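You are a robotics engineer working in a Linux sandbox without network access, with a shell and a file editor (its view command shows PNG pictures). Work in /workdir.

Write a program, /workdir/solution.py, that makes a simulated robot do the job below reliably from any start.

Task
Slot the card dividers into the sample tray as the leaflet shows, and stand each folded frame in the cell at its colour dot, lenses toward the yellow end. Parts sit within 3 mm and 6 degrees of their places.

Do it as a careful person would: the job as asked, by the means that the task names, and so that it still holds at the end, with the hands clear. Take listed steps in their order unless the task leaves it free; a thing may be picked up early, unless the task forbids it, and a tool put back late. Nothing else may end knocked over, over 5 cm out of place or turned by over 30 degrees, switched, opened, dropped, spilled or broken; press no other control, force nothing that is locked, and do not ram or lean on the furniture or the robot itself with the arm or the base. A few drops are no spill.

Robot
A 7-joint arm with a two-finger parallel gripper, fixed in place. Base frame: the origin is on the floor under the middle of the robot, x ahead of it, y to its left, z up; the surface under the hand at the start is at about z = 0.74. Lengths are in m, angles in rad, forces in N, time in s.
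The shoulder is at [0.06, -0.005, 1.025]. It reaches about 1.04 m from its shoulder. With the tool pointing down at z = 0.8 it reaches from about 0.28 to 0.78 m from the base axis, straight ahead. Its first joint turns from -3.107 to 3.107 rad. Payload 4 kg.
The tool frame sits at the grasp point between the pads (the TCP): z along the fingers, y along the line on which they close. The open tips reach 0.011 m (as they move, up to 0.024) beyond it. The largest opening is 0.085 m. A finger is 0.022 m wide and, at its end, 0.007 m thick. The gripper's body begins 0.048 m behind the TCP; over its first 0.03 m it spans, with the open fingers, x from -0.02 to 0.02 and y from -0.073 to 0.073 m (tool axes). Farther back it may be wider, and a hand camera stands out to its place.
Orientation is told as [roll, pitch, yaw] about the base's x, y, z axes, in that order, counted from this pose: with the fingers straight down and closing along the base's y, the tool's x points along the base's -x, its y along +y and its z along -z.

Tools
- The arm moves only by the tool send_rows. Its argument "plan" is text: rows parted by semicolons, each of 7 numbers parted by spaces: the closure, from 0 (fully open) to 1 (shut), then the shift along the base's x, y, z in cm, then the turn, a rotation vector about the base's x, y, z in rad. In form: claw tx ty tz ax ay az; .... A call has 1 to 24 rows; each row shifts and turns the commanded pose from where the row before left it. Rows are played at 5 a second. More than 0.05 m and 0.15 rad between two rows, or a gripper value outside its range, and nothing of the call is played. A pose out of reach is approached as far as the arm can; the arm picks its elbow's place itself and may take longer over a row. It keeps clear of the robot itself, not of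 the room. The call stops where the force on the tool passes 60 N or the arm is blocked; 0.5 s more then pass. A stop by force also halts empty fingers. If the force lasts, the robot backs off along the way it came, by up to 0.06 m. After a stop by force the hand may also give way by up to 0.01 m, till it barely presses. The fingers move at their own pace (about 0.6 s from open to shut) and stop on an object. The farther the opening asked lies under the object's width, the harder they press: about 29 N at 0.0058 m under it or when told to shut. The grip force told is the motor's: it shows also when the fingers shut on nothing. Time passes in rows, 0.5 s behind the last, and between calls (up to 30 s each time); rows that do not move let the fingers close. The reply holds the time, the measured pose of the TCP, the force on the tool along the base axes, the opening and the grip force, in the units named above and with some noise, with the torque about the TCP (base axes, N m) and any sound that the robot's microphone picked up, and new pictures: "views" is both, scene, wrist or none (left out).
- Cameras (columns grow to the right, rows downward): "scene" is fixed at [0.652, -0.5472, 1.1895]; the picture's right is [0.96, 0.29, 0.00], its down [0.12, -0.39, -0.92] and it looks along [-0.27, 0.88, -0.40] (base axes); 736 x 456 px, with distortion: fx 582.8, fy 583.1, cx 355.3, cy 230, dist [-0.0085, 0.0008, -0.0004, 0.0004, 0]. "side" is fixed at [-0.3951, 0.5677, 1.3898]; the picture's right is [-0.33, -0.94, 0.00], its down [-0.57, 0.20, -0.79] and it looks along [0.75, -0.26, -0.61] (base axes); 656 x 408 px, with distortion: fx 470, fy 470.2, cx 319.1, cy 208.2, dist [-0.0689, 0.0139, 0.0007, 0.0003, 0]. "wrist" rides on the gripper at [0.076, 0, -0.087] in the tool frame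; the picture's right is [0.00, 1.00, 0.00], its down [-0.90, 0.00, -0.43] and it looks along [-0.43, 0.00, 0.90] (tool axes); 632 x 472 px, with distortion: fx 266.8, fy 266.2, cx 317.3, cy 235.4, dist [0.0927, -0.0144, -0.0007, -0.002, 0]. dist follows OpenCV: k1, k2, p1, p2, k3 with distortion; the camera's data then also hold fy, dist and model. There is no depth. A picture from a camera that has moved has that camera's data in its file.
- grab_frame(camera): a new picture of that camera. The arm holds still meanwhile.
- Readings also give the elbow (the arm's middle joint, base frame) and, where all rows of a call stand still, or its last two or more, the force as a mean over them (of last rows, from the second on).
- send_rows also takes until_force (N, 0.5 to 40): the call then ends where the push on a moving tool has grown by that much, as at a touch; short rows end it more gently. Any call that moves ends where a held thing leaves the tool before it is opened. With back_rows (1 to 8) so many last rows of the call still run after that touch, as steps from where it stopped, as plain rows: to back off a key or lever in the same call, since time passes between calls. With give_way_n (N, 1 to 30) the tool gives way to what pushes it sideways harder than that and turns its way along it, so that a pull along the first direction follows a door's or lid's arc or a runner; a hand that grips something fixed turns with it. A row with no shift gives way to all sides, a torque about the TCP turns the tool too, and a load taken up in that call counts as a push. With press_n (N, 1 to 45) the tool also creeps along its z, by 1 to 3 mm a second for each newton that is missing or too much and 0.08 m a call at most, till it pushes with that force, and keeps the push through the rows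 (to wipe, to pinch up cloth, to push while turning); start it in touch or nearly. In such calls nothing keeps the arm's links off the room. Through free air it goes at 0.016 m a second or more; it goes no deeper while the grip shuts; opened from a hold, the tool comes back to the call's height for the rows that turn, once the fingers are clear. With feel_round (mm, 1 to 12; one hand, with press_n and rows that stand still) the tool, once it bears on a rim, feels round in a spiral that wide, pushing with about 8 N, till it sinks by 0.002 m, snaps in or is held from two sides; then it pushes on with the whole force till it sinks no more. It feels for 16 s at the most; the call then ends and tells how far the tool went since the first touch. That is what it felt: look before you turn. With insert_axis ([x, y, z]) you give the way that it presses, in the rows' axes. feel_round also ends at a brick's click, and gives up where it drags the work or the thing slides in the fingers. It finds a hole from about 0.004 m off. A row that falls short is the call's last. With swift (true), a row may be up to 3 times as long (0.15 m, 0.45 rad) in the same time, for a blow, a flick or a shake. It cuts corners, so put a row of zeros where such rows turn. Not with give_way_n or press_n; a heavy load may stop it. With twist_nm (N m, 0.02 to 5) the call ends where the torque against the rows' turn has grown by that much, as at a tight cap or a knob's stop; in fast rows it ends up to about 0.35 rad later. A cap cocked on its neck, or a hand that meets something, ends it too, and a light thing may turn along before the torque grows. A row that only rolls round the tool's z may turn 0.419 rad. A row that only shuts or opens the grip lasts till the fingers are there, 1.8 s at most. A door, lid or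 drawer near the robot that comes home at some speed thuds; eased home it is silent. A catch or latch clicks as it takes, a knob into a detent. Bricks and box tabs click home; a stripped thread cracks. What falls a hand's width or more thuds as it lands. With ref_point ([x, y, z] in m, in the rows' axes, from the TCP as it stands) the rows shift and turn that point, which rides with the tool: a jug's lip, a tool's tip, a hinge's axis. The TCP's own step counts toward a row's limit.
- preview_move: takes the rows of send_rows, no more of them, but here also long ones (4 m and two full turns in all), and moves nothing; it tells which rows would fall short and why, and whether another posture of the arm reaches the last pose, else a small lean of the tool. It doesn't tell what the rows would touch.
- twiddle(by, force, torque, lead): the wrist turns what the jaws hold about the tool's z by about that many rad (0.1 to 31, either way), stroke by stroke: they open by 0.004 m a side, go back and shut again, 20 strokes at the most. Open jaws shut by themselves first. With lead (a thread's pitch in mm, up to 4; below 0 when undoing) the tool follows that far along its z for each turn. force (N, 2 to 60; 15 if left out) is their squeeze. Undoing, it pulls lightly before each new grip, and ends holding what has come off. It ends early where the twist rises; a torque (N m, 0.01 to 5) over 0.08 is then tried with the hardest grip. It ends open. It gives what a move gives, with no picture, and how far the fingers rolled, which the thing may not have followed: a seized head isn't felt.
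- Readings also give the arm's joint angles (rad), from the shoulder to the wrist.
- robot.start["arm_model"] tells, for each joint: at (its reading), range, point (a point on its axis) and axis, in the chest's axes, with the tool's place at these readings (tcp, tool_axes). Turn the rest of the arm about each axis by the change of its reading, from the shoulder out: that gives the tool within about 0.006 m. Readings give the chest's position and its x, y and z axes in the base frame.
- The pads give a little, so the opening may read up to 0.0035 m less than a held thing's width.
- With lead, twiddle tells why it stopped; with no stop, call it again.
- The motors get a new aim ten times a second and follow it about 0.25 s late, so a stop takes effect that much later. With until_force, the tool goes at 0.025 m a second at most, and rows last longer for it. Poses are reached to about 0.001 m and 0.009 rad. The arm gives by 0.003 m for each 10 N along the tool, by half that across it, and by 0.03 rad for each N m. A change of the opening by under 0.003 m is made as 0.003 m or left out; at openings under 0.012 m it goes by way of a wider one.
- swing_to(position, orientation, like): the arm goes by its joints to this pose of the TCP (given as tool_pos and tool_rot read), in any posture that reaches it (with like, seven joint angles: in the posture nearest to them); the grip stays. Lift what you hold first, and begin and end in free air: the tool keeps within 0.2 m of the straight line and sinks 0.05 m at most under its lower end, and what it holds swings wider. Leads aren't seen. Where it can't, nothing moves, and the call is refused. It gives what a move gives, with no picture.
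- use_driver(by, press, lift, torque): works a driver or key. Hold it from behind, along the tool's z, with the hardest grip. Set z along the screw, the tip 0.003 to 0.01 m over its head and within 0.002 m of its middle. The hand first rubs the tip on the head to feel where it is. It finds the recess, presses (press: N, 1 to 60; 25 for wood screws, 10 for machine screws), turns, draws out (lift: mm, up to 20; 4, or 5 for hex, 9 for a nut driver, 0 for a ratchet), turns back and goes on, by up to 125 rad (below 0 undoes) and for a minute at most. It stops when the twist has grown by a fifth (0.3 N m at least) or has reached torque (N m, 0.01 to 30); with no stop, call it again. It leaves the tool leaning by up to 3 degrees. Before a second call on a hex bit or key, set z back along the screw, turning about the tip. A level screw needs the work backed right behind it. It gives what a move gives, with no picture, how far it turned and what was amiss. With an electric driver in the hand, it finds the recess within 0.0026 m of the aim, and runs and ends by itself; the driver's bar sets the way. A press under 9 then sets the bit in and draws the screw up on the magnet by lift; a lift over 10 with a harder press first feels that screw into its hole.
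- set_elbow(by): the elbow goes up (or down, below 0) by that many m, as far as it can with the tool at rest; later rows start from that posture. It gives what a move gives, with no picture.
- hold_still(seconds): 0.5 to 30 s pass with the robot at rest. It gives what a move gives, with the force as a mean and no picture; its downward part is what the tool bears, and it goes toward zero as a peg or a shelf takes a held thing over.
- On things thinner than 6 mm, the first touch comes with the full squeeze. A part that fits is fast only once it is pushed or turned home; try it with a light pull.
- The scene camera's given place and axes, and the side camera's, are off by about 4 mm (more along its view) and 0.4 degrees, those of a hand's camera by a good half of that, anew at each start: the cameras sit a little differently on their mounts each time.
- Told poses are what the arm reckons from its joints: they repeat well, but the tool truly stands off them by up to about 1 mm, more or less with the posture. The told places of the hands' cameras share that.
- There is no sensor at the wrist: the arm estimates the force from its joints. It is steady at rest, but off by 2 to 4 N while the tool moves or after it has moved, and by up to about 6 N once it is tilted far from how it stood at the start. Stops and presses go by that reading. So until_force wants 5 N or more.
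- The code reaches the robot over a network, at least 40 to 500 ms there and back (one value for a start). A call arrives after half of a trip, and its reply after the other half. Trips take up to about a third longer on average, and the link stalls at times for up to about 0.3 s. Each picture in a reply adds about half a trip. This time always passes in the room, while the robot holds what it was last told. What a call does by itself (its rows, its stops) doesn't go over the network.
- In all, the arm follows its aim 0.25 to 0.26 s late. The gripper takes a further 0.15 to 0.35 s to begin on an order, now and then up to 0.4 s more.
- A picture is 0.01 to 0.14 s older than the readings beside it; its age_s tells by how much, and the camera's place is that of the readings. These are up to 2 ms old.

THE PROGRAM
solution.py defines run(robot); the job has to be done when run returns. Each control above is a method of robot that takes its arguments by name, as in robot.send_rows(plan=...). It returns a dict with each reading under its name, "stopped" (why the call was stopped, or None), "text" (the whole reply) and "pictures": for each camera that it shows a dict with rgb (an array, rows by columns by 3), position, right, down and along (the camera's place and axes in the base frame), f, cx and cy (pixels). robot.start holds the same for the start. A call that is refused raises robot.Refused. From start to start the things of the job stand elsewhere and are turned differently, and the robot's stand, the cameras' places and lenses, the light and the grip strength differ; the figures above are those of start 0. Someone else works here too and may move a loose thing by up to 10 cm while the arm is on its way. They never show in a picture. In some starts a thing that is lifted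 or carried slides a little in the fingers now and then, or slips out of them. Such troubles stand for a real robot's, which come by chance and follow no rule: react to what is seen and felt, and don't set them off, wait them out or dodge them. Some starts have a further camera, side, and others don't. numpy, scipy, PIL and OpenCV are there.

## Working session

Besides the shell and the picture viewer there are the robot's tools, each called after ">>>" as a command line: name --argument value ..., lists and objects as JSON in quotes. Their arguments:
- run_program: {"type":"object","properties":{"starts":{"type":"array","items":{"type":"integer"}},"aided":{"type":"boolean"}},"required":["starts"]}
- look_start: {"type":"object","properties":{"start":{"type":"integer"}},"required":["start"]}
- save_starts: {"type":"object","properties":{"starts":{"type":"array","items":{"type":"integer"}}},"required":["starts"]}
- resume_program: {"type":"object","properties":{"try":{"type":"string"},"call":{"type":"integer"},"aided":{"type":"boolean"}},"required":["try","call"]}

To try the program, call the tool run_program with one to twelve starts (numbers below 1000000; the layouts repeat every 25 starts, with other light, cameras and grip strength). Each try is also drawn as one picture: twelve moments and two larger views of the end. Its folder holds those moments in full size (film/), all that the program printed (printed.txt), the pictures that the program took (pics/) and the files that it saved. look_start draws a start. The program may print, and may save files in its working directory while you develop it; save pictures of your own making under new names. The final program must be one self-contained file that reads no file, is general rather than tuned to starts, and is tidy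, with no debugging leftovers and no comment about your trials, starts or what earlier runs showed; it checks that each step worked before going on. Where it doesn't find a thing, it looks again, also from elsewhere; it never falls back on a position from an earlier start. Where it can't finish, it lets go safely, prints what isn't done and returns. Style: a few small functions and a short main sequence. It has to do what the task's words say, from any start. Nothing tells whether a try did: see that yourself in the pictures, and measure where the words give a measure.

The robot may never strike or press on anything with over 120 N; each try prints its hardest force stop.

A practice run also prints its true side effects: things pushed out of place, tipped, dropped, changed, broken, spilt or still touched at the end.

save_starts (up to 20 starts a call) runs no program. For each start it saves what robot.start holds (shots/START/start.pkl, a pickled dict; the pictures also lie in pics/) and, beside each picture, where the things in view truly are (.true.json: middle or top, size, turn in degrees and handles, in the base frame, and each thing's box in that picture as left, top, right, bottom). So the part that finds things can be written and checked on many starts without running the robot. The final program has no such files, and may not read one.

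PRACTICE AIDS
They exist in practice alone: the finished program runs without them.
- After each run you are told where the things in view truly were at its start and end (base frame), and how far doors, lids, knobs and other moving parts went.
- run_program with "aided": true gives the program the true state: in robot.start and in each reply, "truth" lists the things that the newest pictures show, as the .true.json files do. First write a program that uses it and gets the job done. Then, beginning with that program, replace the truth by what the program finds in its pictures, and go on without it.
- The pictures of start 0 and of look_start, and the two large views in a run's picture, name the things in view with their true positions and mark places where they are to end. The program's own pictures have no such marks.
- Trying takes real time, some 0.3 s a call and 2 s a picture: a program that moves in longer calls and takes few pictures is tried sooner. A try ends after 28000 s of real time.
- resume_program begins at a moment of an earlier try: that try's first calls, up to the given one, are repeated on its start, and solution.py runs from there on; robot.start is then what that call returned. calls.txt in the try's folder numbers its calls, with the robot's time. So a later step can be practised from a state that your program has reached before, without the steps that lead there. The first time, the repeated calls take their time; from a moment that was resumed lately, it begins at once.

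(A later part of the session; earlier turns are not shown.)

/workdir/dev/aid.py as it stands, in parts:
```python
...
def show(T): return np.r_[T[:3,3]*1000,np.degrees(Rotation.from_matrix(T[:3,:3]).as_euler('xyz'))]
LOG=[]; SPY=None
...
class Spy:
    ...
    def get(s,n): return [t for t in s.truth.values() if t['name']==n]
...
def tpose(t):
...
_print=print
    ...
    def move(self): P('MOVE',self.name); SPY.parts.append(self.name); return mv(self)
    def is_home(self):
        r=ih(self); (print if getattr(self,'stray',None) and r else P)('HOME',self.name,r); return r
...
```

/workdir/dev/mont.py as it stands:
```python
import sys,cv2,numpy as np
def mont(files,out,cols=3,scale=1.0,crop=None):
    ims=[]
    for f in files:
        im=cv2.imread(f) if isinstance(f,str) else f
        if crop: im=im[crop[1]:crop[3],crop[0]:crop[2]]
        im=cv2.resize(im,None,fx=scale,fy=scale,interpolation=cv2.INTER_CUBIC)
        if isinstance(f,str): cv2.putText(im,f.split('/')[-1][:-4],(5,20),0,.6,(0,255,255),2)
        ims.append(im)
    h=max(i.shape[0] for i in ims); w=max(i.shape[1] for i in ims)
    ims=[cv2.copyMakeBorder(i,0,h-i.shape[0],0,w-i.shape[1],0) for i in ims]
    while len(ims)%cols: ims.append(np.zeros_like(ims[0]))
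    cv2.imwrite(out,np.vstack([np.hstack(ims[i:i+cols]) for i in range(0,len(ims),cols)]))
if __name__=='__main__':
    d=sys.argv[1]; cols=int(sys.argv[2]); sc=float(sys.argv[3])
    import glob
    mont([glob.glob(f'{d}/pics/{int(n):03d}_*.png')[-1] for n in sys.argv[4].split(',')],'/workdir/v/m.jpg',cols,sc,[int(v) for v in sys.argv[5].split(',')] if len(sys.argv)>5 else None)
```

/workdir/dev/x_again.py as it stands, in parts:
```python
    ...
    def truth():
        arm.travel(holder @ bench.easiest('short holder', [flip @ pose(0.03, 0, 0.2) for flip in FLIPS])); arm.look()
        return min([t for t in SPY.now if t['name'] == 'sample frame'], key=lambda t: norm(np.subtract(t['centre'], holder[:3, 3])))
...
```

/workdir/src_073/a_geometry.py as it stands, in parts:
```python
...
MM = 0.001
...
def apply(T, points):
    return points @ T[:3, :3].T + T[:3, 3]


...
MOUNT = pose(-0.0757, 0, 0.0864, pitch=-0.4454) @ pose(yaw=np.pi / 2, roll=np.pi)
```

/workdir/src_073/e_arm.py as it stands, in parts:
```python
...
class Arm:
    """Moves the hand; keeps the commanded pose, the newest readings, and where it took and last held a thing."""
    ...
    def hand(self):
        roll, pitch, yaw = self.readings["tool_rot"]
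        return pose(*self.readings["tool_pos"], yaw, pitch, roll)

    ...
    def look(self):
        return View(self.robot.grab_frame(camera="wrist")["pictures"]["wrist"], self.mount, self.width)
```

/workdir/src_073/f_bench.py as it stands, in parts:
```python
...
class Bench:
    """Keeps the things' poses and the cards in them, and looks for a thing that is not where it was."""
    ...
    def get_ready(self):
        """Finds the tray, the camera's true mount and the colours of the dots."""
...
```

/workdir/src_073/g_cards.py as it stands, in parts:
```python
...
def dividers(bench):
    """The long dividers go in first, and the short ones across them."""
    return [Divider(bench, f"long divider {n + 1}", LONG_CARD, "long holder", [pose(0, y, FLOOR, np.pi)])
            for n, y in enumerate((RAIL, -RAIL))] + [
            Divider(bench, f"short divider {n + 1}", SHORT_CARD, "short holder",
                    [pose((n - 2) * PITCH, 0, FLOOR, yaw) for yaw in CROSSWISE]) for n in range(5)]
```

```bash
cd /workdir && cat src/b_shapes.py src/c_fit.py
```

```text
# ---------------------------------------------------------------- shapes (sizes in mm)

BENCH = (70, 145, 105)
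PAINT = {  # colour of the top and of the sides
    "wall": ((95, 90, 85), (35, 32, 30)), "yellow": ((250, 210, 85), (170, 120, 25)),
    "felt": ((215, 205, 190),) * 2, "label": ((245, 240, 230),) * 2,
    "card": ((215, 160, 85), (115, 75, 28)), "holder": ((140, 133, 130), (55, 60, 58)),
    "tin": ((215, 115, 55), (150, 70, 25)), "lens": ((88, 92, 80),) * 2, "finger": ((35, 35, 33),) * 2}
FRAME_COLOURS = {"black": (35, 40, 38), "red": (150, 35, 30), "brown": (115, 65, 35),
                 "blue": (35, 55, 130), "pink": (215, 140, 150), "green": (35, 85, 50)}
DOT_COLOURS = {"black": (95, 90, 88), "red": (225, 95, 85), "brown": (155, 110, 85),
               "blue": (110, 135, 200), "pink": (245, 180, 195), "green": (115, 180, 115)}
PITCH = 49.7 * MM       # from cell to cell
RAIL = 74.3 * MM        # from the tray's middle to a long divider
FLOOR = 4 * MM          # of the tray, and of the holders' slots
CARD_HEIGHT, HOLDER_TOP = 28 * MM, 13 * MM
LONG_SLOTS, SHORT_SLOTS = np.array([19, -19]) * MM, np.array([72, 36, 0, -36, -72]) * MM    # in the holders
TIP = 24.2 * MM         # of nearly shut fingers, below the TCP
FOLD = np.radians(8)    # of a frame's outer temple


def contrast(colours, step, lightness):
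    """How far colours go along a step in colour, with that much weight on lightness."""
    weight = step - (1 - lightness) * step.mean(-1, keepdims=True)
    return (colours * weight).sum(-1) / ((step * weight).sum(-1) + 1e-9)


def box(x0, x1, y0, y1, z0, z1, paint):
    return np.array([x0, y0, z0]) * MM, np.array([x1, y1, z1]) * MM, paint


def box_edges(boxes, spacing):
    """Points along the edges of boxes, and the edges' directions."""
    points, directions = [], []
    for low, high, _ in boxes:
        for axis in np.flatnonzero(high - low > 1.5 * MM):
            n = int((high - low)[axis] / spacing) + 1
            for corner in ((0, 0), (0, 1), (1, 0), (1, 1)):
                share = np.insert(np.tile(np.array(corner, float), (n, 1)), axis, (np.arange(n) + 0.5) / n, 1)
                points.append(low + share * (high - low))
                directions.append(np.tile(np.eye(3)[axis], (n, 1)))
    return np.vstack(points), np.vstack(directions)


class Solid:
    """A thing made of painted boxes, with round dots on it."""
    lightness = 0.15    # counts little on its edges, as shadows lie beside them

    def __init__(self, boxes, dots=(), spacing=4 * MM):
        self.boxes, self.dots = boxes, np.reshape(dots, (-1, 3))
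        self.points, self.directions = box_edges(boxes, spacing)

    def outline(self, view, T, scene):
        """Edge points in sight (own frame), the way across each (base frame) and the step in colour."""
        rays = apply(T, self.points) - view.eye
        across = unit(np.cross(rays, self.directions @ T[:3, :3].T))
        probes = [cast(view, unit(rays) + across * px / view.focal, [(self, T), *scene])
                  for px in (-2, -0.3, 0.3, 2)]
        (_, far_a), (depth_a, a), (depth_b, b), (_, far_b) = probes
        keep = (abs(np.minimum(depth_a, depth_b) - norm(rays, axis=1)) < 2 * MM) & (norm(b - a, axis=1) > 70)
        keep &= (abs(contrast(np.array([far_a - a, far_b - b]), b - a, self.lightness)) < 0.4).all(0)
        ring = np.array([[np.cos(t), np.sin(t), 0] for t in np.arange(12) * np.pi / 6])
        rims = (self.dots[:, None] + 6 * MM * ring).reshape(-1, 3)
        outward = np.tile(ring, (len(self.dots), 1)) @ T[:3, :3].T
        sight = apply(T, rims) - view.eye
        clear = cast(view, unit(sight), scene)[0] > norm(sight, axis=1)
        tangent = np.cross(T[:3, 2], outward)
        return (np.vstack([self.points[keep], rims[clear]]),
                np.vstack([across[keep], unit(np.cross(tangent, -sight))[clear]]),
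                np.vstack([(b - a)[keep], np.full((clear.sum(), 3), 90.0)]))


class Card(Solid):
    """A divider: its x runs along it, and its z from its foot to its top edge."""

    def __init__(self, half, notches):
        super().__init__([box(-half, half, -1, 1, 0, 28, "card")], spacing=2 * MM)
        self.half, self.notches = half * MM, np.array(notches)


class Wire:
    """A spectacle frame, made of tubes. Its x runs along it, and its lenses face -y."""
    boxes = ()

    def __init__(self, colour, lightness, lines):
        self.colour, self.lightness = np.array(colour, float), lightness
        self.points = np.vstack([(p[1:] + p[:-1]) / 2 for p, _ in lines])
        self.directions = np.vstack([unit(p[1:] - p[:-1]) for p, _ in lines])
        self.radii = np.vstack([np.tile(r, (len(p) - 1, 1)) for p, r in lines])

    def outline(self, view, T, scene):
        sight = apply(inv(T), view.eye) - self.points
        across = np.cross(sight, self.directions)
        slanted = np.tile(norm(across, axis=1) > 0.2 * norm(sight, axis=1), 2)
        across = unit(across)
        half = norm(across * self.radii, axis=1, keepdims=True)
        points = np.vstack([self.points + half * across, self.points - half * across])
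        outward = np.vstack([across, -across]) @ T[:3, :3].T
        rays = apply(T, points) - view.eye
        beside = unit(rays) + outward * 2 / view.focal
        depth, behind = cast(view, beside, [(LENSES, T), *scene])
        keep = slanted & (depth > norm(rays, axis=1) - 4 * MM) & ~self.covers(view, T, beside)
        step = behind - self.colour
        step -= step.mean(1, keepdims=True) * (behind == PAINT["lens"][0]).all(1, keepdims=True)    # by hue alone
        keep &= norm(step, axis=1) > 30
        return points[keep], outward[keep], step[keep]

    def covers(self, view, T, rays):
        """Which of the rays from the camera meet a tube."""
        rays, centres = unit(rays @ T[:3, :3]), self.points - apply(inv(T), view.eye)
        miss = centres[None] - (rays @ centres.T)[..., None] * rays[:, None]
        return (norm(miss / self.radii, axis=2) < 1).any(1)


def tube(corners, radii):
    """A line of even short steps through the corners, with the tube's radii along x, y and z."""
    corners = np.array(corners, float)
    along = np.r_[0, np.cumsum(norm(np.diff(corners, axis=0), axis=1))]
    at = np.linspace(0, along[-1], int(along[-1] / 2) + 2)
    return np.stack([np.interp(at, along, c) for c in corners.T], 1) * MM, np.array(radii) * MM


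def frame_lines():
    lines = [tube([(-8, -4.5, 30.4), (0, -5.5, 30.4), (8, -4.5, 30.4)], (1.7, 2.4, 1.7))]
    rim = [(34.6 + sx * (14.3 + 0.9 * sz) + 11.6 * np.cos(t), 21.3 + sz * 7.5 + 11.6 * np.sin(t))
           for k, (sx, sz) in enumerate(((1, 1), (-1, 1), (-1, -1), (1, -1)))
           for t in (k + np.linspace(0, 1, 5)) * np.pi / 2]
    for side, fold in ((1, FOLD), (-1, 0)):
        temple = [(side * (67.5 - s * np.cos(fold)), 5.5 + s * np.sin(fold), z)
                  for s, z in ((0, 32.1), (84, 32), (100, 24.8), (122, 3.7))]
        lines += [tube([(side * x, -3.9 - x / 36 + x * x / 670, z) for x, z in rim + rim[:1]], (2.1, 2.4, 2.1)),
                  tube(temple, (2.3, 1.45, 2.3)),
                  tube([(side * 60, -0.1, 32), (side * 66.4, 0.9, 32)], (2, 2.2, 2.5)),
                  tube([(side * 66.4, 0, 32), (side * 66.4, 6, 32)], (2, 2, 2.5))]
    return lines


def tip_depth(opening):
    """How far the fingertips lie below the TCP."""
    return np.sqrt((57.5 * MM) ** 2 - (opening / 2 - 5.5 * MM) ** 2) - 33 * MM


def pads(opening):
    """The two finger pads in the hand frame."""
    half, tip = opening / MM / 2, tip_depth(opening) / MM
    return Solid([box(-11, 11, y, y + 7, -tip, 37 - tip, "finger") for y in (half, -half - 7)], spacing=1.5 * MM)


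TRAY = Solid([box(-148, 148, -85, 85, 0, 4, "felt"), box(-159.6, -147.7, -102.8, 89.2, 0, 20, "yellow"),
              box(148, 152, -103, 89, 0, 20, "wall"), box(-148, 148, 85, 89, 0, 20, "wall"),
              box(-148, 148, -103, -85, 0, 20, "wall"), box(-143.8, 143.8, -101.6, -86.2, 20, 20.1, "label")],
             [((i - 2.5) * PITCH, -93.9 * MM, 20.1 * MM) for i in range(6)])
GUIDES = Solid([box(x, x + 8, y, y + 11, 4, 20, "wall") for x in (-148, 140) for y in (-80, 69)])   # in the tray
LENSES = Solid([box(x - 24, x + 24, -2.6, -2.4, 4.3, 38.3, "lens") for x in (-34.6, 34.6)])
FOOTPRINT = Solid([box(-65, 65, -25, 25, 0, 5, "lens")])     # of a fallen frame
BULK = Solid([box(-68, 68, -8, 20, 0, 43, "lens")])          # of a frame
LONG_CARD = Card(147, [(n * PITCH, 0, 21 * MM) for n in range(-2, 3)])
SHORT_CARD = Card(84, [(x, 0, 7 * MM) for x in (-RAIL, RAIL)])
LONG_HOLDER = Solid([box(-158, 158, -30, 30, 0, 13, "holder")])
SHORT_HOLDER = Solid([box(-95, 95, -85, 85, 0, 13, "holder")])
TIN = Solid([box(-26, 26, -26, 26, 0, 18, "tin")])
FRAMES = {name: Wire(colour, {"green": 1.0, "pink": 0.0}.get(name, 0.15), frame_lines())
          for name, colour in FRAME_COLOURS.items()}
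SHAPES = {"tray": TRAY, "long holder": LONG_HOLDER, "short holder": SHORT_HOLDER, "tin": TIN, **FRAMES}

CENTRE = pose(z=CARD_HEIGHT / 2)        # of a card
FOOT_UP = pose(z=CARD_HEIGHT, roll=np.pi)
MIDDLE = pose(0, 5 * MM, 32 * MM)       # between a frame's bridge and its outer temple
STANDING = pose()
FACE_DOWN = pose(0, 21.3 * MM, 6.6 * MM, roll=np.pi / 2)
FACE_UP = pose(0, -21.3 * MM, 16.3 * MM, roll=-np.pi / 2) @ pose(yaw=FOLD)
FALLEN = FACE_DOWN, FACE_UP
TOPPLED = pose(0, -27 * MM) @ FACE_DOWN     # from where it stood


def lenses_up(T):
    return T[2, 1] < -0.65


def other_face(T):
    """The pose of a fallen frame that has the same outline from above, but lies on its other face."""
    now, then = FALLEN[::-1] if lenses_up(T) else FALLEN
    return T @ inv(now) @ FLIPS[1] @ then


def apart(T, others):
    """Tells whether a frame's pose is another place than those of other frames."""
    return all(norm(((T - other) @ pose(z=21 * MM))[:3, 3]) > 18 * MM for other in others)


def on_holder(T, holder):
    return (abs(inv(holder) @ T)[:2, 3] < SHORT_HOLDER.boxes[0][1][:2]).all()

# ---------------------------------------------------------------- pictures and model fitting

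class View:
    """A picture with its camera; for the wrist camera also the hand's pose and opening."""

    def __init__(self, picture, mount=None, opening=None):
        self.lens = {k: picture[k] for k in ("f", "cx", "cy")}
        self.lens.update(fy=picture.get("fy", picture["f"]), dist=picture.get("dist", np.zeros(5)))
        self.focal, self.opening = picture["f"], opening
        self.rgb = cv2.GaussianBlur(picture["rgb"].astype(np.float32), (0, 0), 0.7)
        self.camera = np.eye(4)
        axes = np.array([picture["right"], picture["down"], picture["along"]]).T
        self.camera[:3, :3], self.camera[:3, 3] = Rotation.from_matrix(axes).as_matrix(), picture["position"]
        if mount is not None:
            self.hand = self.camera @ inv(MOUNT)
            self.camera = self.hand @ mount

    @property
    def eye(self):
        return self.camera[:3, 3]

    def pixels(self, points):
        """Where points, given in the camera's frame, show in the picture."""
        depth = np.maximum(points[..., 2], MM)
        x, y = points[..., 0] / depth, points[..., 1] / depth
        k1, k2, p1, p2, k3 = self.lens["dist"]
        r = x * x + y * y
        gain = 1 + r * (k1 + r * (k2 + r * k3))
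        u = self.focal * (x * gain + 2 * p1 * x * y + p2 * (r + 2 * x * x)) + self.lens["cx"]
        v = self.lens["fy"] * (y * gain + p1 * (r + 2 * y * y) + 2 * p2 * x * y) + self.lens["cy"]
        return np.where((r < 2.6)[..., None], np.stack([u, v], -1), -1000.0)

    def project(self, points):
        return self.pixels(apply(inv(self.camera), points))

    def shows(self, uv, margin=3):
        """Which pixels lie inside the picture and clear of the gripper."""
        height, width = self.rgb.shape[:2]
        inside = ((uv > margin) & (uv < np.array([width, height]) - 1 - margin)).all(-1)
        if self.opening is None:
            return inside
        low, high, _ = pads(self.opening).boxes[0]
        corners = np.array([[low[0], 0, low[2]], [low[0], high[1], low[2]], [high[0], low[1], low[2]]])
        (middle, top), (outer, _), (inner, _) = self.project(apply(self.hand, corners))
        aside, down = abs(uv[..., 0] - middle), uv[..., 1] - top + margin
        between = (aside < inner - middle - margin + 0.15 * np.maximum(down - 45, 0)) & (down < 158)
        return inside & (between | (down < 0.42 * np.maximum(0, aside - (outer - middle) - 10)))


def sample(image, uv):
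    uv = uv.astype(np.float32)
    return cv2.remap(image, uv[..., 0], uv[..., 1], cv2.INTER_LINEAR, borderMode=cv2.BORDER_REPLICATE)


def cast(view, rays, scene):
    """How far each ray from the camera goes in a scene of (shape, pose), and the colour it meets."""
    depth, colour = np.full(len(rays), np.inf), np.tile(np.array(BENCH, float), (len(rays), 1))
    for shape, T in scene:
        origin, slope = apply(inv(T), view.eye), 1 / (rays @ T[:3, :3] + 1e-12)
        for low, high, paint in shape.boxes:
            a, b = (low - origin) * slope, (high - origin) * slope
            near = np.minimum(a, b)
            entry = near.max(1)
            hit = (entry < np.maximum(a, b).min(1)) & (entry > 0) & (entry < depth)
            depth[hit] = entry[hit]
            colour[hit] = np.array(PAINT[paint])[(abs(T[2, near[hit].argmax(1)]) < 0.7).astype(int)]
    return depth, colour


Edges = namedtuple("Edges", "points pixels normals found crosswise")


def find_edges(view, shape, T, scene, reach):
    """Looks for each of the shape's edge points within reach pixels, straight across its edge."""
    points, across, step = shape.outline(view, T, scene)
    world = apply(T, points)
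    uv = view.project(world)
    keep = view.shows(uv, 5)
    points, across, step, world, uv = points[keep], across[keep], step[keep], world[keep], uv[keep]
    crosswise = abs(across @ T[:3, 0]) > abs(across @ T[:3, 1])
    if not keep.any():
        return Edges(points, uv, uv, crosswise, crosswise)
    tangent = unit(view.project(world + 1e-4 * unit(np.cross(across, world - view.eye))) - uv)
    normal = tangent[:, ::-1] * [1, -1]
    normal *= np.sign(((view.project(world + 1e-4 * across) - uv) * normal).sum(1, keepdims=True))
    offsets = np.arange(-reach - 1.25, reach + 1.3, 0.25)
    line = uv[:, None] + offsets[:, None] * normal[:, None]
    profile = sum(sample(view.rgb, line + k * tangent[:, None]) for k in (-1, 0, 1)) / 3
    profile = contrast(profile, step[:, None], shape.lightness)
    slope, offsets = profile[:, 6:] - profile[:, :-6], offsets[3:-3]
    peaks = (slope[:, 2:-2] >= slope[:, 1:-3]) & (slope[:, 2:-2] > slope[:, 3:-1]) & (slope[:, 2:-2] > 0.06)
    merit = peaks * np.minimum(slope[:, 2:-2], 0.4) / (1 + (offsets[2:-2] / reach) ** 2)
    rows, top = np.arange(len(uv)), merit.argmax(1) + 2
    before, at, after = (slope[rows, top + k] for k in (-2, 0, 2))
    offset = offsets[top] + np.clip(0.25 * (before - after) / np.minimum(before - 2 * at + after, -1e-6), -0.5, 0.5)
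    return Edges(points, uv + offset[:, None] * normal, normal, peaks.any(1), crosswise)


def misfit(view, in_camera, edges):
    return ((view.pixels(apply(in_camera, edges.points)) - edges.pixels) * edges.normals).sum(1) * edges.found


def settle(residuals, x, spread, scale):
    """Robust least squares on the residuals (px), with x held near zero within its spread."""
    for _ in range(3):
        r = residuals(x)
        J = np.stack([(residuals(x + 1e-6 * e) - r) / 1e-6 for e in np.eye(len(x))], 1)
        weighted = J.T / (1 + (r / scale) ** 2)
        x = x - np.linalg.solve(weighted @ J + np.diag(spread ** -2.0), weighted @ r + x / spread ** 2)
    return x


Fit = namedtuple("Fit", "pose share ends count")
ON_BENCH = np.array([20, 20, 0.5, 2, 2, 200]) * MM     # how far a guess may be off, in its own axes
LYING = np.array([20, 1, 20, 10, 200, 10]) * MM
DROPPED = np.array([40, 40, 10, 1200, 120, 300]) * MM
FAR_FLUNG = np.array([110, 110, 10, 1200, 120, 900]) * MM
TUMBLED = np.array([5, 5, 5, 200, 50, 50]) * MM
STANDING_ANYWHERE = np.array([45, 45, 1, 10, 10, 2000]) * MM
LYING_ANYWHERE = np.array([45, 1, 45, 10, 2000, 10]) * MM


def leeway(T):
    return ON_BENCH if upright(T) else LYING


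def fit(views, shape, T, scene=(), spread=ON_BENCH, reaches=(12, 8, 5, 3, 2)):
    """Refines a pose; tells the share of expected edge points that are there, also of those across its x."""
    def residuals(d):
        return np.concatenate([misfit(view, inv(view.camera) @ T @ step_pose(d), edges) for view, edges in seen])

    x = np.zeros(6)
    for reach in reaches:
        seen = [(view, find_edges(view, shape, T @ step_pose(x), scene, reach)) for view in views]
        x = settle(residuals, x, spread, reach / 4)
    there = np.concatenate([edges.found for _, edges in seen]) & (abs(residuals(x)) < 1)
    ends = there[np.concatenate([edges.crosswise for _, edges in seen])]
    return Fit(T @ step_pose(x), there.sum() / max(len(there), 1), (ends.sum() + 1) / (len(ends) + 1), there.sum())


def best(fits):
    return max(fits, key=lambda found: found.share)


def calibrate(views, tray):
    """The camera's true mount and the tray's pose, from pictures of the tray taken with the hand turned."""
    x, spread = np.zeros(12), np.array([3, 3, 3, 5, 5, 5, 10, 10, 1, 3, 3, 100]) * MM
    for reach in (10, 6, 4, 2, 2):
        for view in views:
            view.camera = view.hand @ MOUNT @ step_pose(x[:6])
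        seen = [(view, find_edges(view, TRAY, tray @ step_pose(x[6:]), (), reach)) for view in views]
        x = settle(lambda d: np.concatenate(
            [misfit(view, inv(view.hand @ MOUNT @ step_pose(d[:6])) @ tray @ step_pose(d[6:]), edges)
             for view, edges in seen]), x, spread, reach / 4)
    return MOUNT @ step_pose(x[:6]), tray @ step_pose(x[6:])


def hue_space(rgb):
    """Lightness and two colour ratios, in which the paints lie about evenly apart."""
    r, g, b = np.moveaxis(np.log(np.asarray(rgb, np.float32) + 12), -1, 0)
    return np.stack([0.2 * (r + g + b), r - g, 0.8 * (b - g)], -1)


def ridges(view, colour, scale):
    """Where thin lines of a colour show, from blurred to sharp; scale is in pixels to the metre."""
    around = cv2.medianBlur(np.uint8(view.rgb), 2 * int(20 * MM * scale) + 1)
    seen, step = (hue_space(rgb) - hue_space(around) for rgb in (view.rgb, colour))
    along = (seen * step).sum(2) / ((step * step).sum(2) + 0.05)
    like = np.float32(np.clip(2 * along, 0, 1) * np.exp(-5 * norm(seen - along[..., None] * step, axis=2) ** 2))
    return [cv2.GaussianBlur(like, (0, 0), blur) - cv2.GaussianBlur(like, (0, 0), 3 * blur)
            for blur in np.array([2, 1.3, 0.8]) * MM * scale]


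def likely_poses(maps, points, weights, T, spread, count):
    """Poses round T at which weighted points meet high values in the views' maps, each the best of many lots."""
    lots = np.random.default_rng(0)
    for _ in range(8):
        steps = np.zeros((1, 6))
        for stage, size in enumerate((1, 0.3, 0.12)):
            steps, score = lots.choice(steps, count) + size * spread * lots.normal(size=(count, 6)), 0
            moved = apply(T, points @ Rotation.from_euler("xyz", steps[:, 3:]).inv().as_matrix() + steps[:, None, :3])
            for view, blurred in maps.items():
                uv = view.project(moved)
                shown = view.shows(uv)
                score += (sample(blurred[stage], uv) * shown * weights).sum(1) / (shown.sum(1) + 15)
            steps = steps[np.argsort(-score)[:15]]
        yield T @ pose(*steps[0, :3], *steps[0, :2:-1])


def fit_frame(view, frame, T, scene, spread, count=1000):
    """Fits a frame; as its tubes look much alike, it is sought all round a pose unless it fits well there."""
    near = fit([view], frame, T, scene, spread)
    if near.share > 0.8:
        return near
    maps = {view: ridges(view, frame.colour, view.focal / norm(T[:3, 3] - view.eye))}
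    guesses = likely_poses(maps, apply(inv(MIDDLE), frame.points[::3]), 1, T @ MIDDLE, spread, count)
    far = best(fit([view], frame, guess @ inv(MIDDLE), scene, spread, (8, 5, 3, 2)) for guess in guesses)
    return far if far.share > near.share + 0.03 else near


def card_map(view, scene):
    """1 where a pixel has a card's colour, else -1, and in between on the scene's things of about that colour."""
    _, red, blue = hue_space(view.rgb).transpose(2, 0, 1)
    tan = np.where((red > 0.12) & (red < 0.55) & (blue < -0.22) & (blue < -0.8 * red), 1, -1).astype(np.float32)
    for shape, T in scene:
        for part in (part for part in shape.boxes if part[2] in ("card", "yellow")):
            uv = view.project(apply(T, box_edges([part], 8 * MM)[0]))
            if (uv > -1000).any():
                cv2.fillConvexPoly(tan, cv2.convexHull(np.int32(uv[uv[:, 0] > -1000])), -0.5)
    return [cv2.GaussianBlur(tan, (0, 0), blur) for blur in (8, 4, 1.5)]


def flattened(T):
    """The pose of a card; where that is about lying on its face, with its end edges level."""
    return T @ CENTRE @ pose(roll=np.arctan(T[2, 2] / T[2, 1])) @ inv(CENTRE) if abs(T[2, 2]) < 0.13 else T


def fit_loose_card(views, card, near, scene, spread):
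    """Fits a card that lies anyhow near a pose, or under it; its notches tell its top edge from its foot."""
    def notched(T):
        spots = apply(T, card.notches + np.array([[[x, 0, 0]] for x in (-5, 0, 5)]) * MM)
        seen = [(sample(view.rgb, uv), view.shows(uv).all(0)) for view in views for uv in [view.project(spots)]]
        return sum((np.minimum(norm(a - b, axis=1), norm(c - b, axis=1)) * shown).sum() for (a, b, c), shown in seen)

    def merit(found):
        known = any(shape is card and norm(((P - found.pose) @ CENTRE)[:3, 3]) < 3 * MM for shape, P in scene)
        slotted = found.pose[2, 2] > 0.995 and abs(found.pose[2, 3] - TABLE - FLOOR) < 2 * MM
        sunk = not slotted and clearance(apply(found.pose, card.points), scene) < -4 * MM
        return found.share * (1 + found.ends) * min(found.count, 300) * (not known) * (0.7 if sunk else 1)

    def likeliest(poses):
        return max((fit(views, card, T, scene, TUMBLED) for T in poses), key=merit)

    along = np.linspace(-1, 1, 15)
    face = [(x * (card.half - 4 * MM), 0, z * MM) for x in along for z in (-10, 0, 10)]
    round_it = [(x * card.half, 0, z * MM) for x in along for z in (-19, 19)]
    round_it += [(x * (card.half + out * MM), 0, z * MM) for x in (-1, 1) for out in (5, 15) for z in (-8, 8)]
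    below = pose(*(near @ CENTRE)[:2, 3], TABLE + 0.015, yaw_of(near))
    guesses = likely_poses({view: card_map(view, scene) for view in views}, np.array(face + round_it),
                           np.repeat([1, -1], [len(face), len(round_it)]), below, spread, 3000)
    found = likeliest([near, *(guess @ inv(CENTRE) for guess in (below, *guesses))])
    found = likeliest(found.pose @ side @ pose(roll=k / 3) for side in (pose(), FOOT_UP) for k in range(-2, 3))
    found = likeliest(found.pose @ pose(x * MM) for x in (0, -9, 9, -18, 18))
    return found._replace(pose=flattened(max(found.pose, found.pose @ FOOT_UP, key=notched)))
```

```bash
cd /workdir/dev && cat t_seq.py && python3 t_seq.py 073_start344 28 70; cat aid.py | head -120; cat lib.py; cat ed.py
```

```text
from lib import *
run,a,b=sys.argv[1],int(sys.argv[2]),int(sys.argv[3]); ims=[]
for f in sorted(glob.glob(f'/workdir/runs/{run}/pics/*_wrist.png')):
    n=int(os.path.basename(f)[:3])
    if a<=n<=b:
        im=cv2.resize(cv2.imread(f),(316,236)); cv2.putText(im,str(n),(5,20),0,.7,(0,255,255),2); ims.append(im)
ims=ims[:30]; ims+=[ims[0]*0]*(-len(ims)%5)
cv2.imwrite('/workdir/v/m.jpg',np.vstack([np.hstack(ims[k:k+5]) for k in range(0,len(ims),5)]))

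# ================= development harness
import pickle,sys,traceback
np.set_printoptions(suppress=True,linewidth=200,precision=2)
def show(T): return np.r_[T[:3,3]*1000,np.degrees(Rotation.from_matrix(T[:3,:3]).as_euler('xyz'))]
LOG=[]; SPY=None
def P(*a): LOG.append(' '.join(str(x) for x in (SPY.n,len(SPY.log)-1,*a)))
def stack(): return '/'.join(f.name for f in traceback.extract_stack() if f.name in WATCH)
WATCH=set('survey locate get_ready visit take pinch insert inspect is_home in_hand carry stage set_down trim touch feel grip open_to lift travel back_off release shift recover find drag stand_up regrip turn_over'.split())
class Spy:
    def __init__(s,robot):
        s.r=robot; s.start=robot.start; s.Refused=robot.Refused; s.log=[]; s.truth={}; s.last=robot.start; s.note(robot.start); s.n=0; s.now=[]; s.moves=[]; s.parts=[]
    def note(s,r):
        for t in r.get('truth') or []:
            if 'centre' in t and 'size' in t:
                for k in list(s.truth):
                    if k[0]==t['name'] and norm(np.subtract(k[1],t['centre']))<.012: del s.truth[k]
                s.truth[(t['name'],tuple(t['centre']))]=t
    def get(s,n): return [t for t in s.truth.values() if t['name']==n]
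    def grab_frame(s,**k):
        r=s.r.grab_frame(**k); s.note(r); s.n+=1; s.now=r.get('truth') or []
        p=dict(r['pictures'][k['camera']]); p['rgb']=cv2.imencode('.png',p['rgb'])[1]
        s.log.append(dict(tag=stack(),pic=p,width=s.last['grip_width'],truth=r.get('truth'),call=s.n,cam=k['camera']))
        return r
    def __getattr__(s,name):
        def f(**k):
            try: r=getattr(s.r,name)(**k); s.n+=1
            except s.Refused as e: print('REFUSED',name,str(e)[:200]); raise
            if 'grip_width' in r:
                s.last=r; tag=stack()
                s.moves.append((s.n,tag,{k:r[k] for k in ('time_s','tool_pos','tool_rot','contact_force','grip_width','grasp_force','stopped','joint angles')}))
                if 'short' in r['text']: P(tag,'SHORT',r['text'][:330].replace('\n',' '),r['joint angles'])
                if r['stopped'] or tag.endswith('insert/feel') or tag.endswith('touch') or tag.endswith('shift') or tag.endswith('feel') or tag.endswith('grip/open_to') or 'sound' in r['text'] or 'thud' in r['text']:
                    P(tag,'z %.1f F %s w %.1f %s'%(1000*(r['tool_pos'][2]-TABLE),r['contact_force'],r['grip_width']*1000,str(r['stopped'])[:110]),r.get('sound',''))
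            return r
        return f
def tpose(t):
    T=pose(*t['centre'][:2],TABLE,np.radians(t['yaw']))
    if t['name']=='sample tray': T=T@pose(.004,.007)
    if t['name']=='short divider holder': T=T@pose(yaw=np.pi/2)
    if 'card' in t['name']: T=raised(T,t['foot_top_z'][0]-TABLE)
    if t['name']=='sample frame':
        T=raised(T,t['foot_top_z'][0]-TABLE)
        if t['tilt']>80 and t['foot_top_z'][1]-t['foot_top_z'][0]<.016: T=T@FACE_DOWN
    return T
NAMES={id(TRAY):('tray','sample tray'),id(LONG_CARD):('lcard','long card divider'),id(SHORT_CARD):('scard','short card divider'),id(LONG_HOLDER):('lhold','long divider holder'),id(SHORT_HOLDER):('shold','short divider holder'),**{id(w):(c,'sample frame') for c,w in FRAMES.items()}}
_fit=fit; _best=best; _ff=fit_frame; QUIET=[0]
def note(shape,T,f):
    nm,tn=NAMES.get(id(shape),('?','?'))
    c=[t for t in SPY.now if t['name']==tn]; e=''
    if c:
        t=min(c,key=lambda t:norm((tpose(t)-f.pose)[:3,3])); d=show(inv(f.pose)@tpose(t)); e='true %.1f %.1f %.1f yaw %.1f tilt %d'%(*d[:3],(d[5]+90)%180-90,t['tilt'])
        if 'card' in nm:
            C=f.pose@CENTRE; t=min(c,key=lambda t:norm(t['centre']-C[:3,3])); e='true %s yaw %.1f tilt %.0f/%d'%(apply(inv(C),np.array(t['centre']))/MM,(t['yaw']-np.degrees(yaw_of(C))+90)%180-90,np.degrees(np.arccos(min(1,C[2,2]))),t['tilt'])
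    SPY.log[-1].setdefault('fits',[]).append((nm,T,f.pose,f.share,f.ends,f.count))
    P(stack(),nm,'%.2f %.2f %d'%f[1:],'d',show(inv(T)@f.pose),e)
def fit(views,shape,T,*a,**k):
    f=_fit(views,shape,T,*a,**k)
    if not QUIET[0] and not stack().endswith('locate'): note(shape,T,f)
    return f
def fit_frame(view,frame,T,*a):
    QUIET[0]=1; f=_ff(view,frame,T,*a); QUIET[0]=0; note(frame,T,f); return f
_flc=fit_loose_card
def fit_loose_card(views,card,T,*a):
    SPY.log[-1]['loose']=(card is LONG_CARD,T,[([k for k,v in globals().items() if v is s and k.isupper()][0],Q) for s,Q in a[0]],a[1],dict(BENCH_.poses))
    QUIET[0]=1; f=_flc(views,card,T,*a); QUIET[0]=0; note(card,T,f)
    print('FOUND %.2f %d'%(f.share,f.count),show(inv(BENCH_.poses['tray'])@f.pose@CENTRE).round().astype(int),LOG[-1].split('true')[-1]); return f
def _log(cls,name,what):
    f=getattr(cls,name)
    def g(self,*a): print(name.upper(),what(self,*a)); return f(self,*a)
    setattr(cls,name,g)
_log(Stray,'take',lambda s,T,p:'x %.0f roll %.0f d %.0f'%(p.pose[0,3]/MM,np.degrees(p.roll),28*np.cos(p.roll)+(tip_depth(p.opening)-(inv(pose(roll=p.roll))@p.pose)[2,3])/MM)+str(polar(T@p.pose)))
_log(Stray,'shift',lambda s,p:('STAND' if len(p.hands)>2 else 'ALONG',round(p.opening/MM),bool(p.grazing),*[show(inv(BENCH_.poses['tray'])@h)[:3].round().astype(int).tolist() for h in (p.hands[0],p.hands[1])]))
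_log(Divider,'turn_over',lambda s:'')
_print=print
def print(*a): P('PRINT',*a); _print(SPY.n,len(SPY.log)-1,*a)
_Bench=Bench.__init__
def _init(self,arm):
    global BENCH_; BENCH_=self; _Bench(self,arm)
Bench.__init__=_init
_spot=spot
def spot(views):
    QUIET[0]=1; r=_spot(views); QUIET[0]=0; P('SPOT',{k:list(map(int,show(T))) for k,T in r.items()})
    if SPY.n>32 or len(r)<10: print('SEARCH',stack(),len(r),[k for k,T in r.items() if not upright(T)])
    return r
_ti=Trouble.__init__
def _tinit(self,m): _ti(self,m); print('TROUBLE',stack(),m)
Trouble.__init__=_tinit
def _wrap(cls):
    mv,ih=cls.move,cls.is_home
    def move(self): P('MOVE',self.name); SPY.parts.append(self.name); return mv(self)
    def is_home(self):
        r=ih(self); (print if getattr(self,'stray',None) and r else P)('HOME',self.name,r); return r
    cls.move,cls.is_home=move,is_home
_wrap(Divider); _wrap(Frame)
_stage=Frame.stage
def _st(self,*a): print('STAGE',self.name); return _stage(self,*a)
Frame.stage=_st
_run=run
def run(robot):
    global SPY; SPY=Spy(robot)
    try: _run(SPY)
    finally:
        for t in SPY.now:
            if t.get('tilt',0)>12: _print('TILTED',t['name'],t['centre'],t['yaw'],t['tilt'],t['foot_top_z'])
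        _print("again",[n for i,n in enumerate(SPY.parts) if n in SPY.parts[:i]],"dots",getattr(BENCH_,"dots",0)==list(FRAMES),"pics",len(SPY.log),"calls",SPY.n,"time",SPY.last["time_s"])
        open('log.txt','w').write('\n'.join(LOG)+'\n')
        pickle.dump(dict(log=SPY.log,truth=list(SPY.truth.values()),mount=BENCH_.arm.mount,moves=SPY.moves,start=SPY.start.get('truth'),poses=BENCH_.poses),open('log.pkl','wb'))
import glob,json,pickle,sys,os
for _f in sorted(glob.glob('/workdir/src/[a-y]_*.py')): exec(compile(open(_f).read(),_f,'exec'))
from mont import mont
import cam as C
np.set_printoptions(suppress=True,linewidth=200,precision=2)
def draw(view,items,scale=2,reach=2,crop=None):
    im=cv2.resize(view.rgb.astype(np.uint8)[:,:,::-1],None,fx=scale,fy=scale,interpolation=cv2.INTER_CUBIC)
    for it in items:
        shape,T=it[:2]; scene=it[2] if len(it)>2 else ()
        P,_,_=shape.outline(view,T,scene); uv=view.project(apply(T,P))
        for q,ok in zip(uv,view.shows(uv,5)):
            cv2.circle(im,tuple(np.int32((q+.5)*scale*16-8)),12,(0,255,255) if ok else (255,0,255),-1,cv2.LINE_AA,4)
    return im
def show(T): return np.r_[T[:3,3]*1000,np.degrees(Rotation.from_matrix(T[:3,:3]).as_euler('xyz'))]
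def load_log(run):
    L=pickle.load(open(f'{run}/log.pkl','rb'))
    for e in L['log']:
        if 'pic' in e: e['pic']=dict(e['pic'],rgb=cv2.imdecode(e['pic']['rgb'],1))
    return L
def tpose(t):
    T=pose(*t['centre'][:2],TABLE,np.radians(t['yaw']))
    if t['name']=='sample tray': T=T@pose(.004,.007)
    if t['name']=='short divider holder': T=T@pose(yaw=np.pi/2)
    if 'card' in t['name']: T=raised(T,t['foot_top_z'][0]-TABLE)
    return T
class Ed:
    def __init__(s,p): s.p='/workdir/'+p; s.s=open(s.p).read()
    def __enter__(s): return s
    def __exit__(s,t,*a):
        if t is None: open(s.p,'w').write(s.s)
    def __call__(s,a,b):
        assert s.s.count(a)==1,(a,s.s.count(a)); s.s=s.s.replace(a,b)
    def span(s,a,z,b):
        i=s.s.index(a); j=s.s.index(z,i) if z else len(s.s); s.s=s.s[:i]+b+s.s[j:]
```

View /workdir/v/m.jpg

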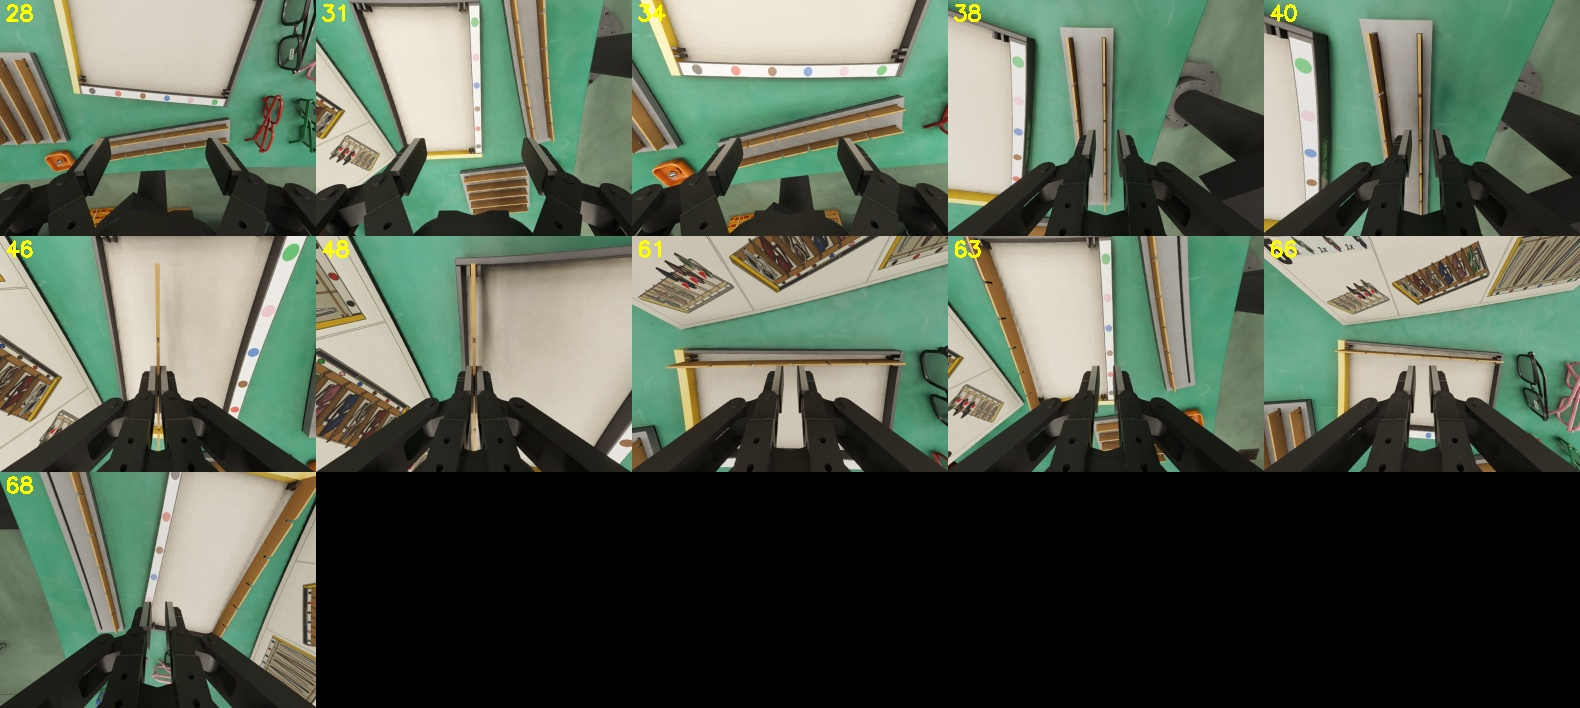

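```bash
cd /workdir && python3 -c "
import cv2,numpy as np
a=[cv2.imread(f'runs/073_start344/pics/{n:03d}_wrist.png') for n in (48,61,94,106)]
cv2.imwrite('v/m.jpg',np.vstack([np.hstack(a[:2]),np.hstack(a[2:])]))"; ls dev; cat dev/build.py
```

```text
aid.py
ba0.pkl
base.py
build.py
cam.py
cheat.py
check.py
ed.py
ends.py
ev.py
ex1.py
ex2.py
ex3.py
ex4.py
ex5.py
frame_ba.py
gather.py
geo.py
lay.py
layouts.pkl
lib.py
lm.py
mont.py
sf.py
slips.py
solution_023.py
solution_039.py
solution_047.py
solution_054.py
solution_071.py
solution_073.py
t_ball.py
t_bench.py
t_bias.py
t_cal.py
t_cell.py
t_clear.py
t_col.py
t_col2.py
t_cue.py
t_drop_last.py
t_e.py
t_end.py
t_ends.py
t_ends2.py
t_ends_set.py
t_false.py
t_fr.py
t_full.py
t_h2.py
t_head.py
t_head2.py
t_hunt.py
t_ins.py
t_joint.py
t_layouts.py
t_leaf.py
t_lens.py
t_loose.py
t_loose2.py
t_ly.py
t_lysp.py
t_marg.py
t_mc.py
t_mc1.py
t_miss.py
t_mount.py
t_moved.py
t_mv.py
t_notch.py
t_ob.py
t_pin.py
t_pink.py
t_pitch.py
t_pitch2.py
t_plan.py
t_post.py
t_reach.py
t_rib.py
t_room.py
t_seq.py
t_spot.py
t_spot2.py
t_spot3.py
t_stage.py
t_story.py
t_sum.py
t_sunk.py
t_tin.py
t_tin2.py
t_top.py
t_tray.py
t_x.py
t_zoom.py
tl.py
tray_ba.py
tray_ba2.py
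x_again.py
x_cdrop.py
x_drop.py
x_far.py
x_gap.py
x_lay.py
x_lay2.py
x_letgo.py
x_low.py
x_moved.py
x_press.py
x_res.py
x_rest.py
x_right.py
x_scoop.py
x_seat.py
x_stand.py
x_up.py
x_wound.py
import sys,glob
parts=sorted(glob.glob('/workdir/src/[a-y]_*.py'))
extra=sys.argv[1:] or ['/workdir/src/z_main.py']
open('/workdir/solution.py','w').write(''.join(open(f).read() for f in parts+extra))
```

View /workdir/v/m.jpg

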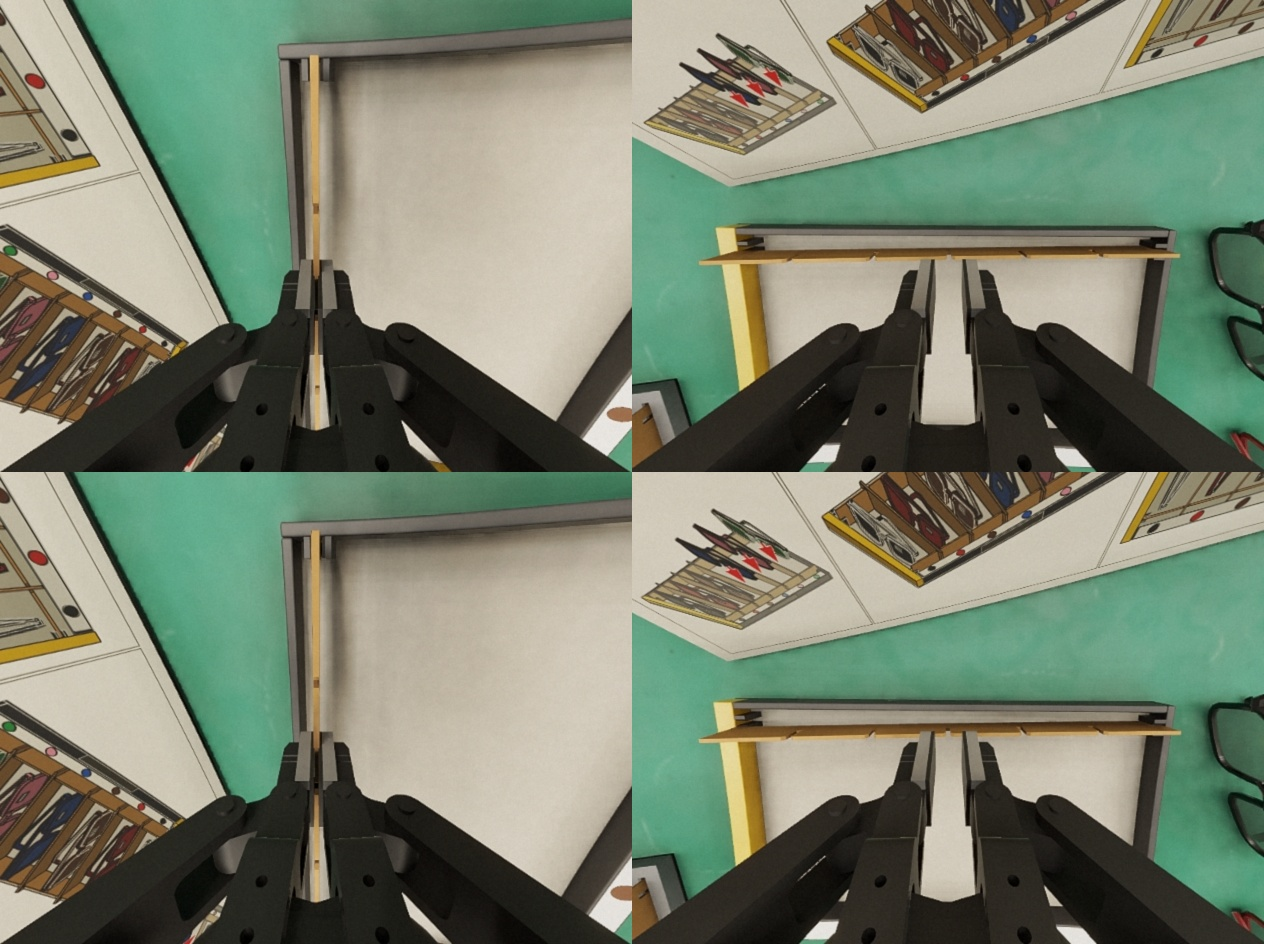

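```bash
cd /workdir && cat dev/x_seat.py | head -40; cat > dev/x_first.py <<'EOF'

def run(robot):
    global SPY; SPY=Spy(robot)
    arm=Arm(SPY); bench=Bench(arm)
    try:
        bench.get_ready()
        _print('mount',show(inv(MOUNT)@arm.mount))
        feel=Arm.feel
        def tell(tag):
            arm.look()
            tr=[t for t in SPY.now if t['name']=='sample tray']; cs=[t for t in SPY.now if t['name']=='long card divider']
            if not tr or not cs: return
            T=tpose(tr[0]); c=min(cs,key=lambda t:norm(np.subtract(t['centre'],arm.hand[:3,3])))
            _print(tag,'tray est err',show(inv(T)@bench.poses['tray'])[[0,1,5]],'card',apply(inv(T),np.array(c['centre']))/MM,'yaw',(c['yaw']-tr[0]['yaw']+90)%180-90,'tilt',c['tilt'],c['foot_top_z'],'hand',show(inv(T)@arm.hand),'F',SPY.last['contact_force'])
        def f(self,*s):
            tell('before'); r=feel(self,*s); tell('after %s'%r); return r
        Arm.feel=f
        for d in dividers(bench)[:2]:
            d.move(); _print(d.is_home()); tell('end')
    finally:
        open('log.txt','w').write('\n'.join(LOG)+'\n')
        pickle.dump(dict(log=SPY.log,truth=list(SPY.truth.values()),mount=BENCH_.arm.mount,moves=SPY.moves,start=SPY.start.get('truth'),poses=BENCH_.poses),open('log.pkl','wb'))
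EOF
python3 dev/build.py src/z_main.py dev/aid.py dev/x_first.py
```

```text
# sets some frames down off their place at first, to practise the re-seating (practice only)
OFFS={'black':(2.6,0,0),'red':(-2.6,0,0),'brown':(0,2.5,0),'blue':(1.5,0,4.5),'pink':(2.6,-0.7,0),'green':(-2,2,-3)}
_carry=Frame.carry
def carry(self,held):
    cell=self.cell; x,y,a=OFFS[self.colour]; self.cell=cell@pose(x*MM,y*MM,0,np.radians(a))
    try: return _carry(self,held)
    finally: self.cell=cell
Frame.carry=carry
```

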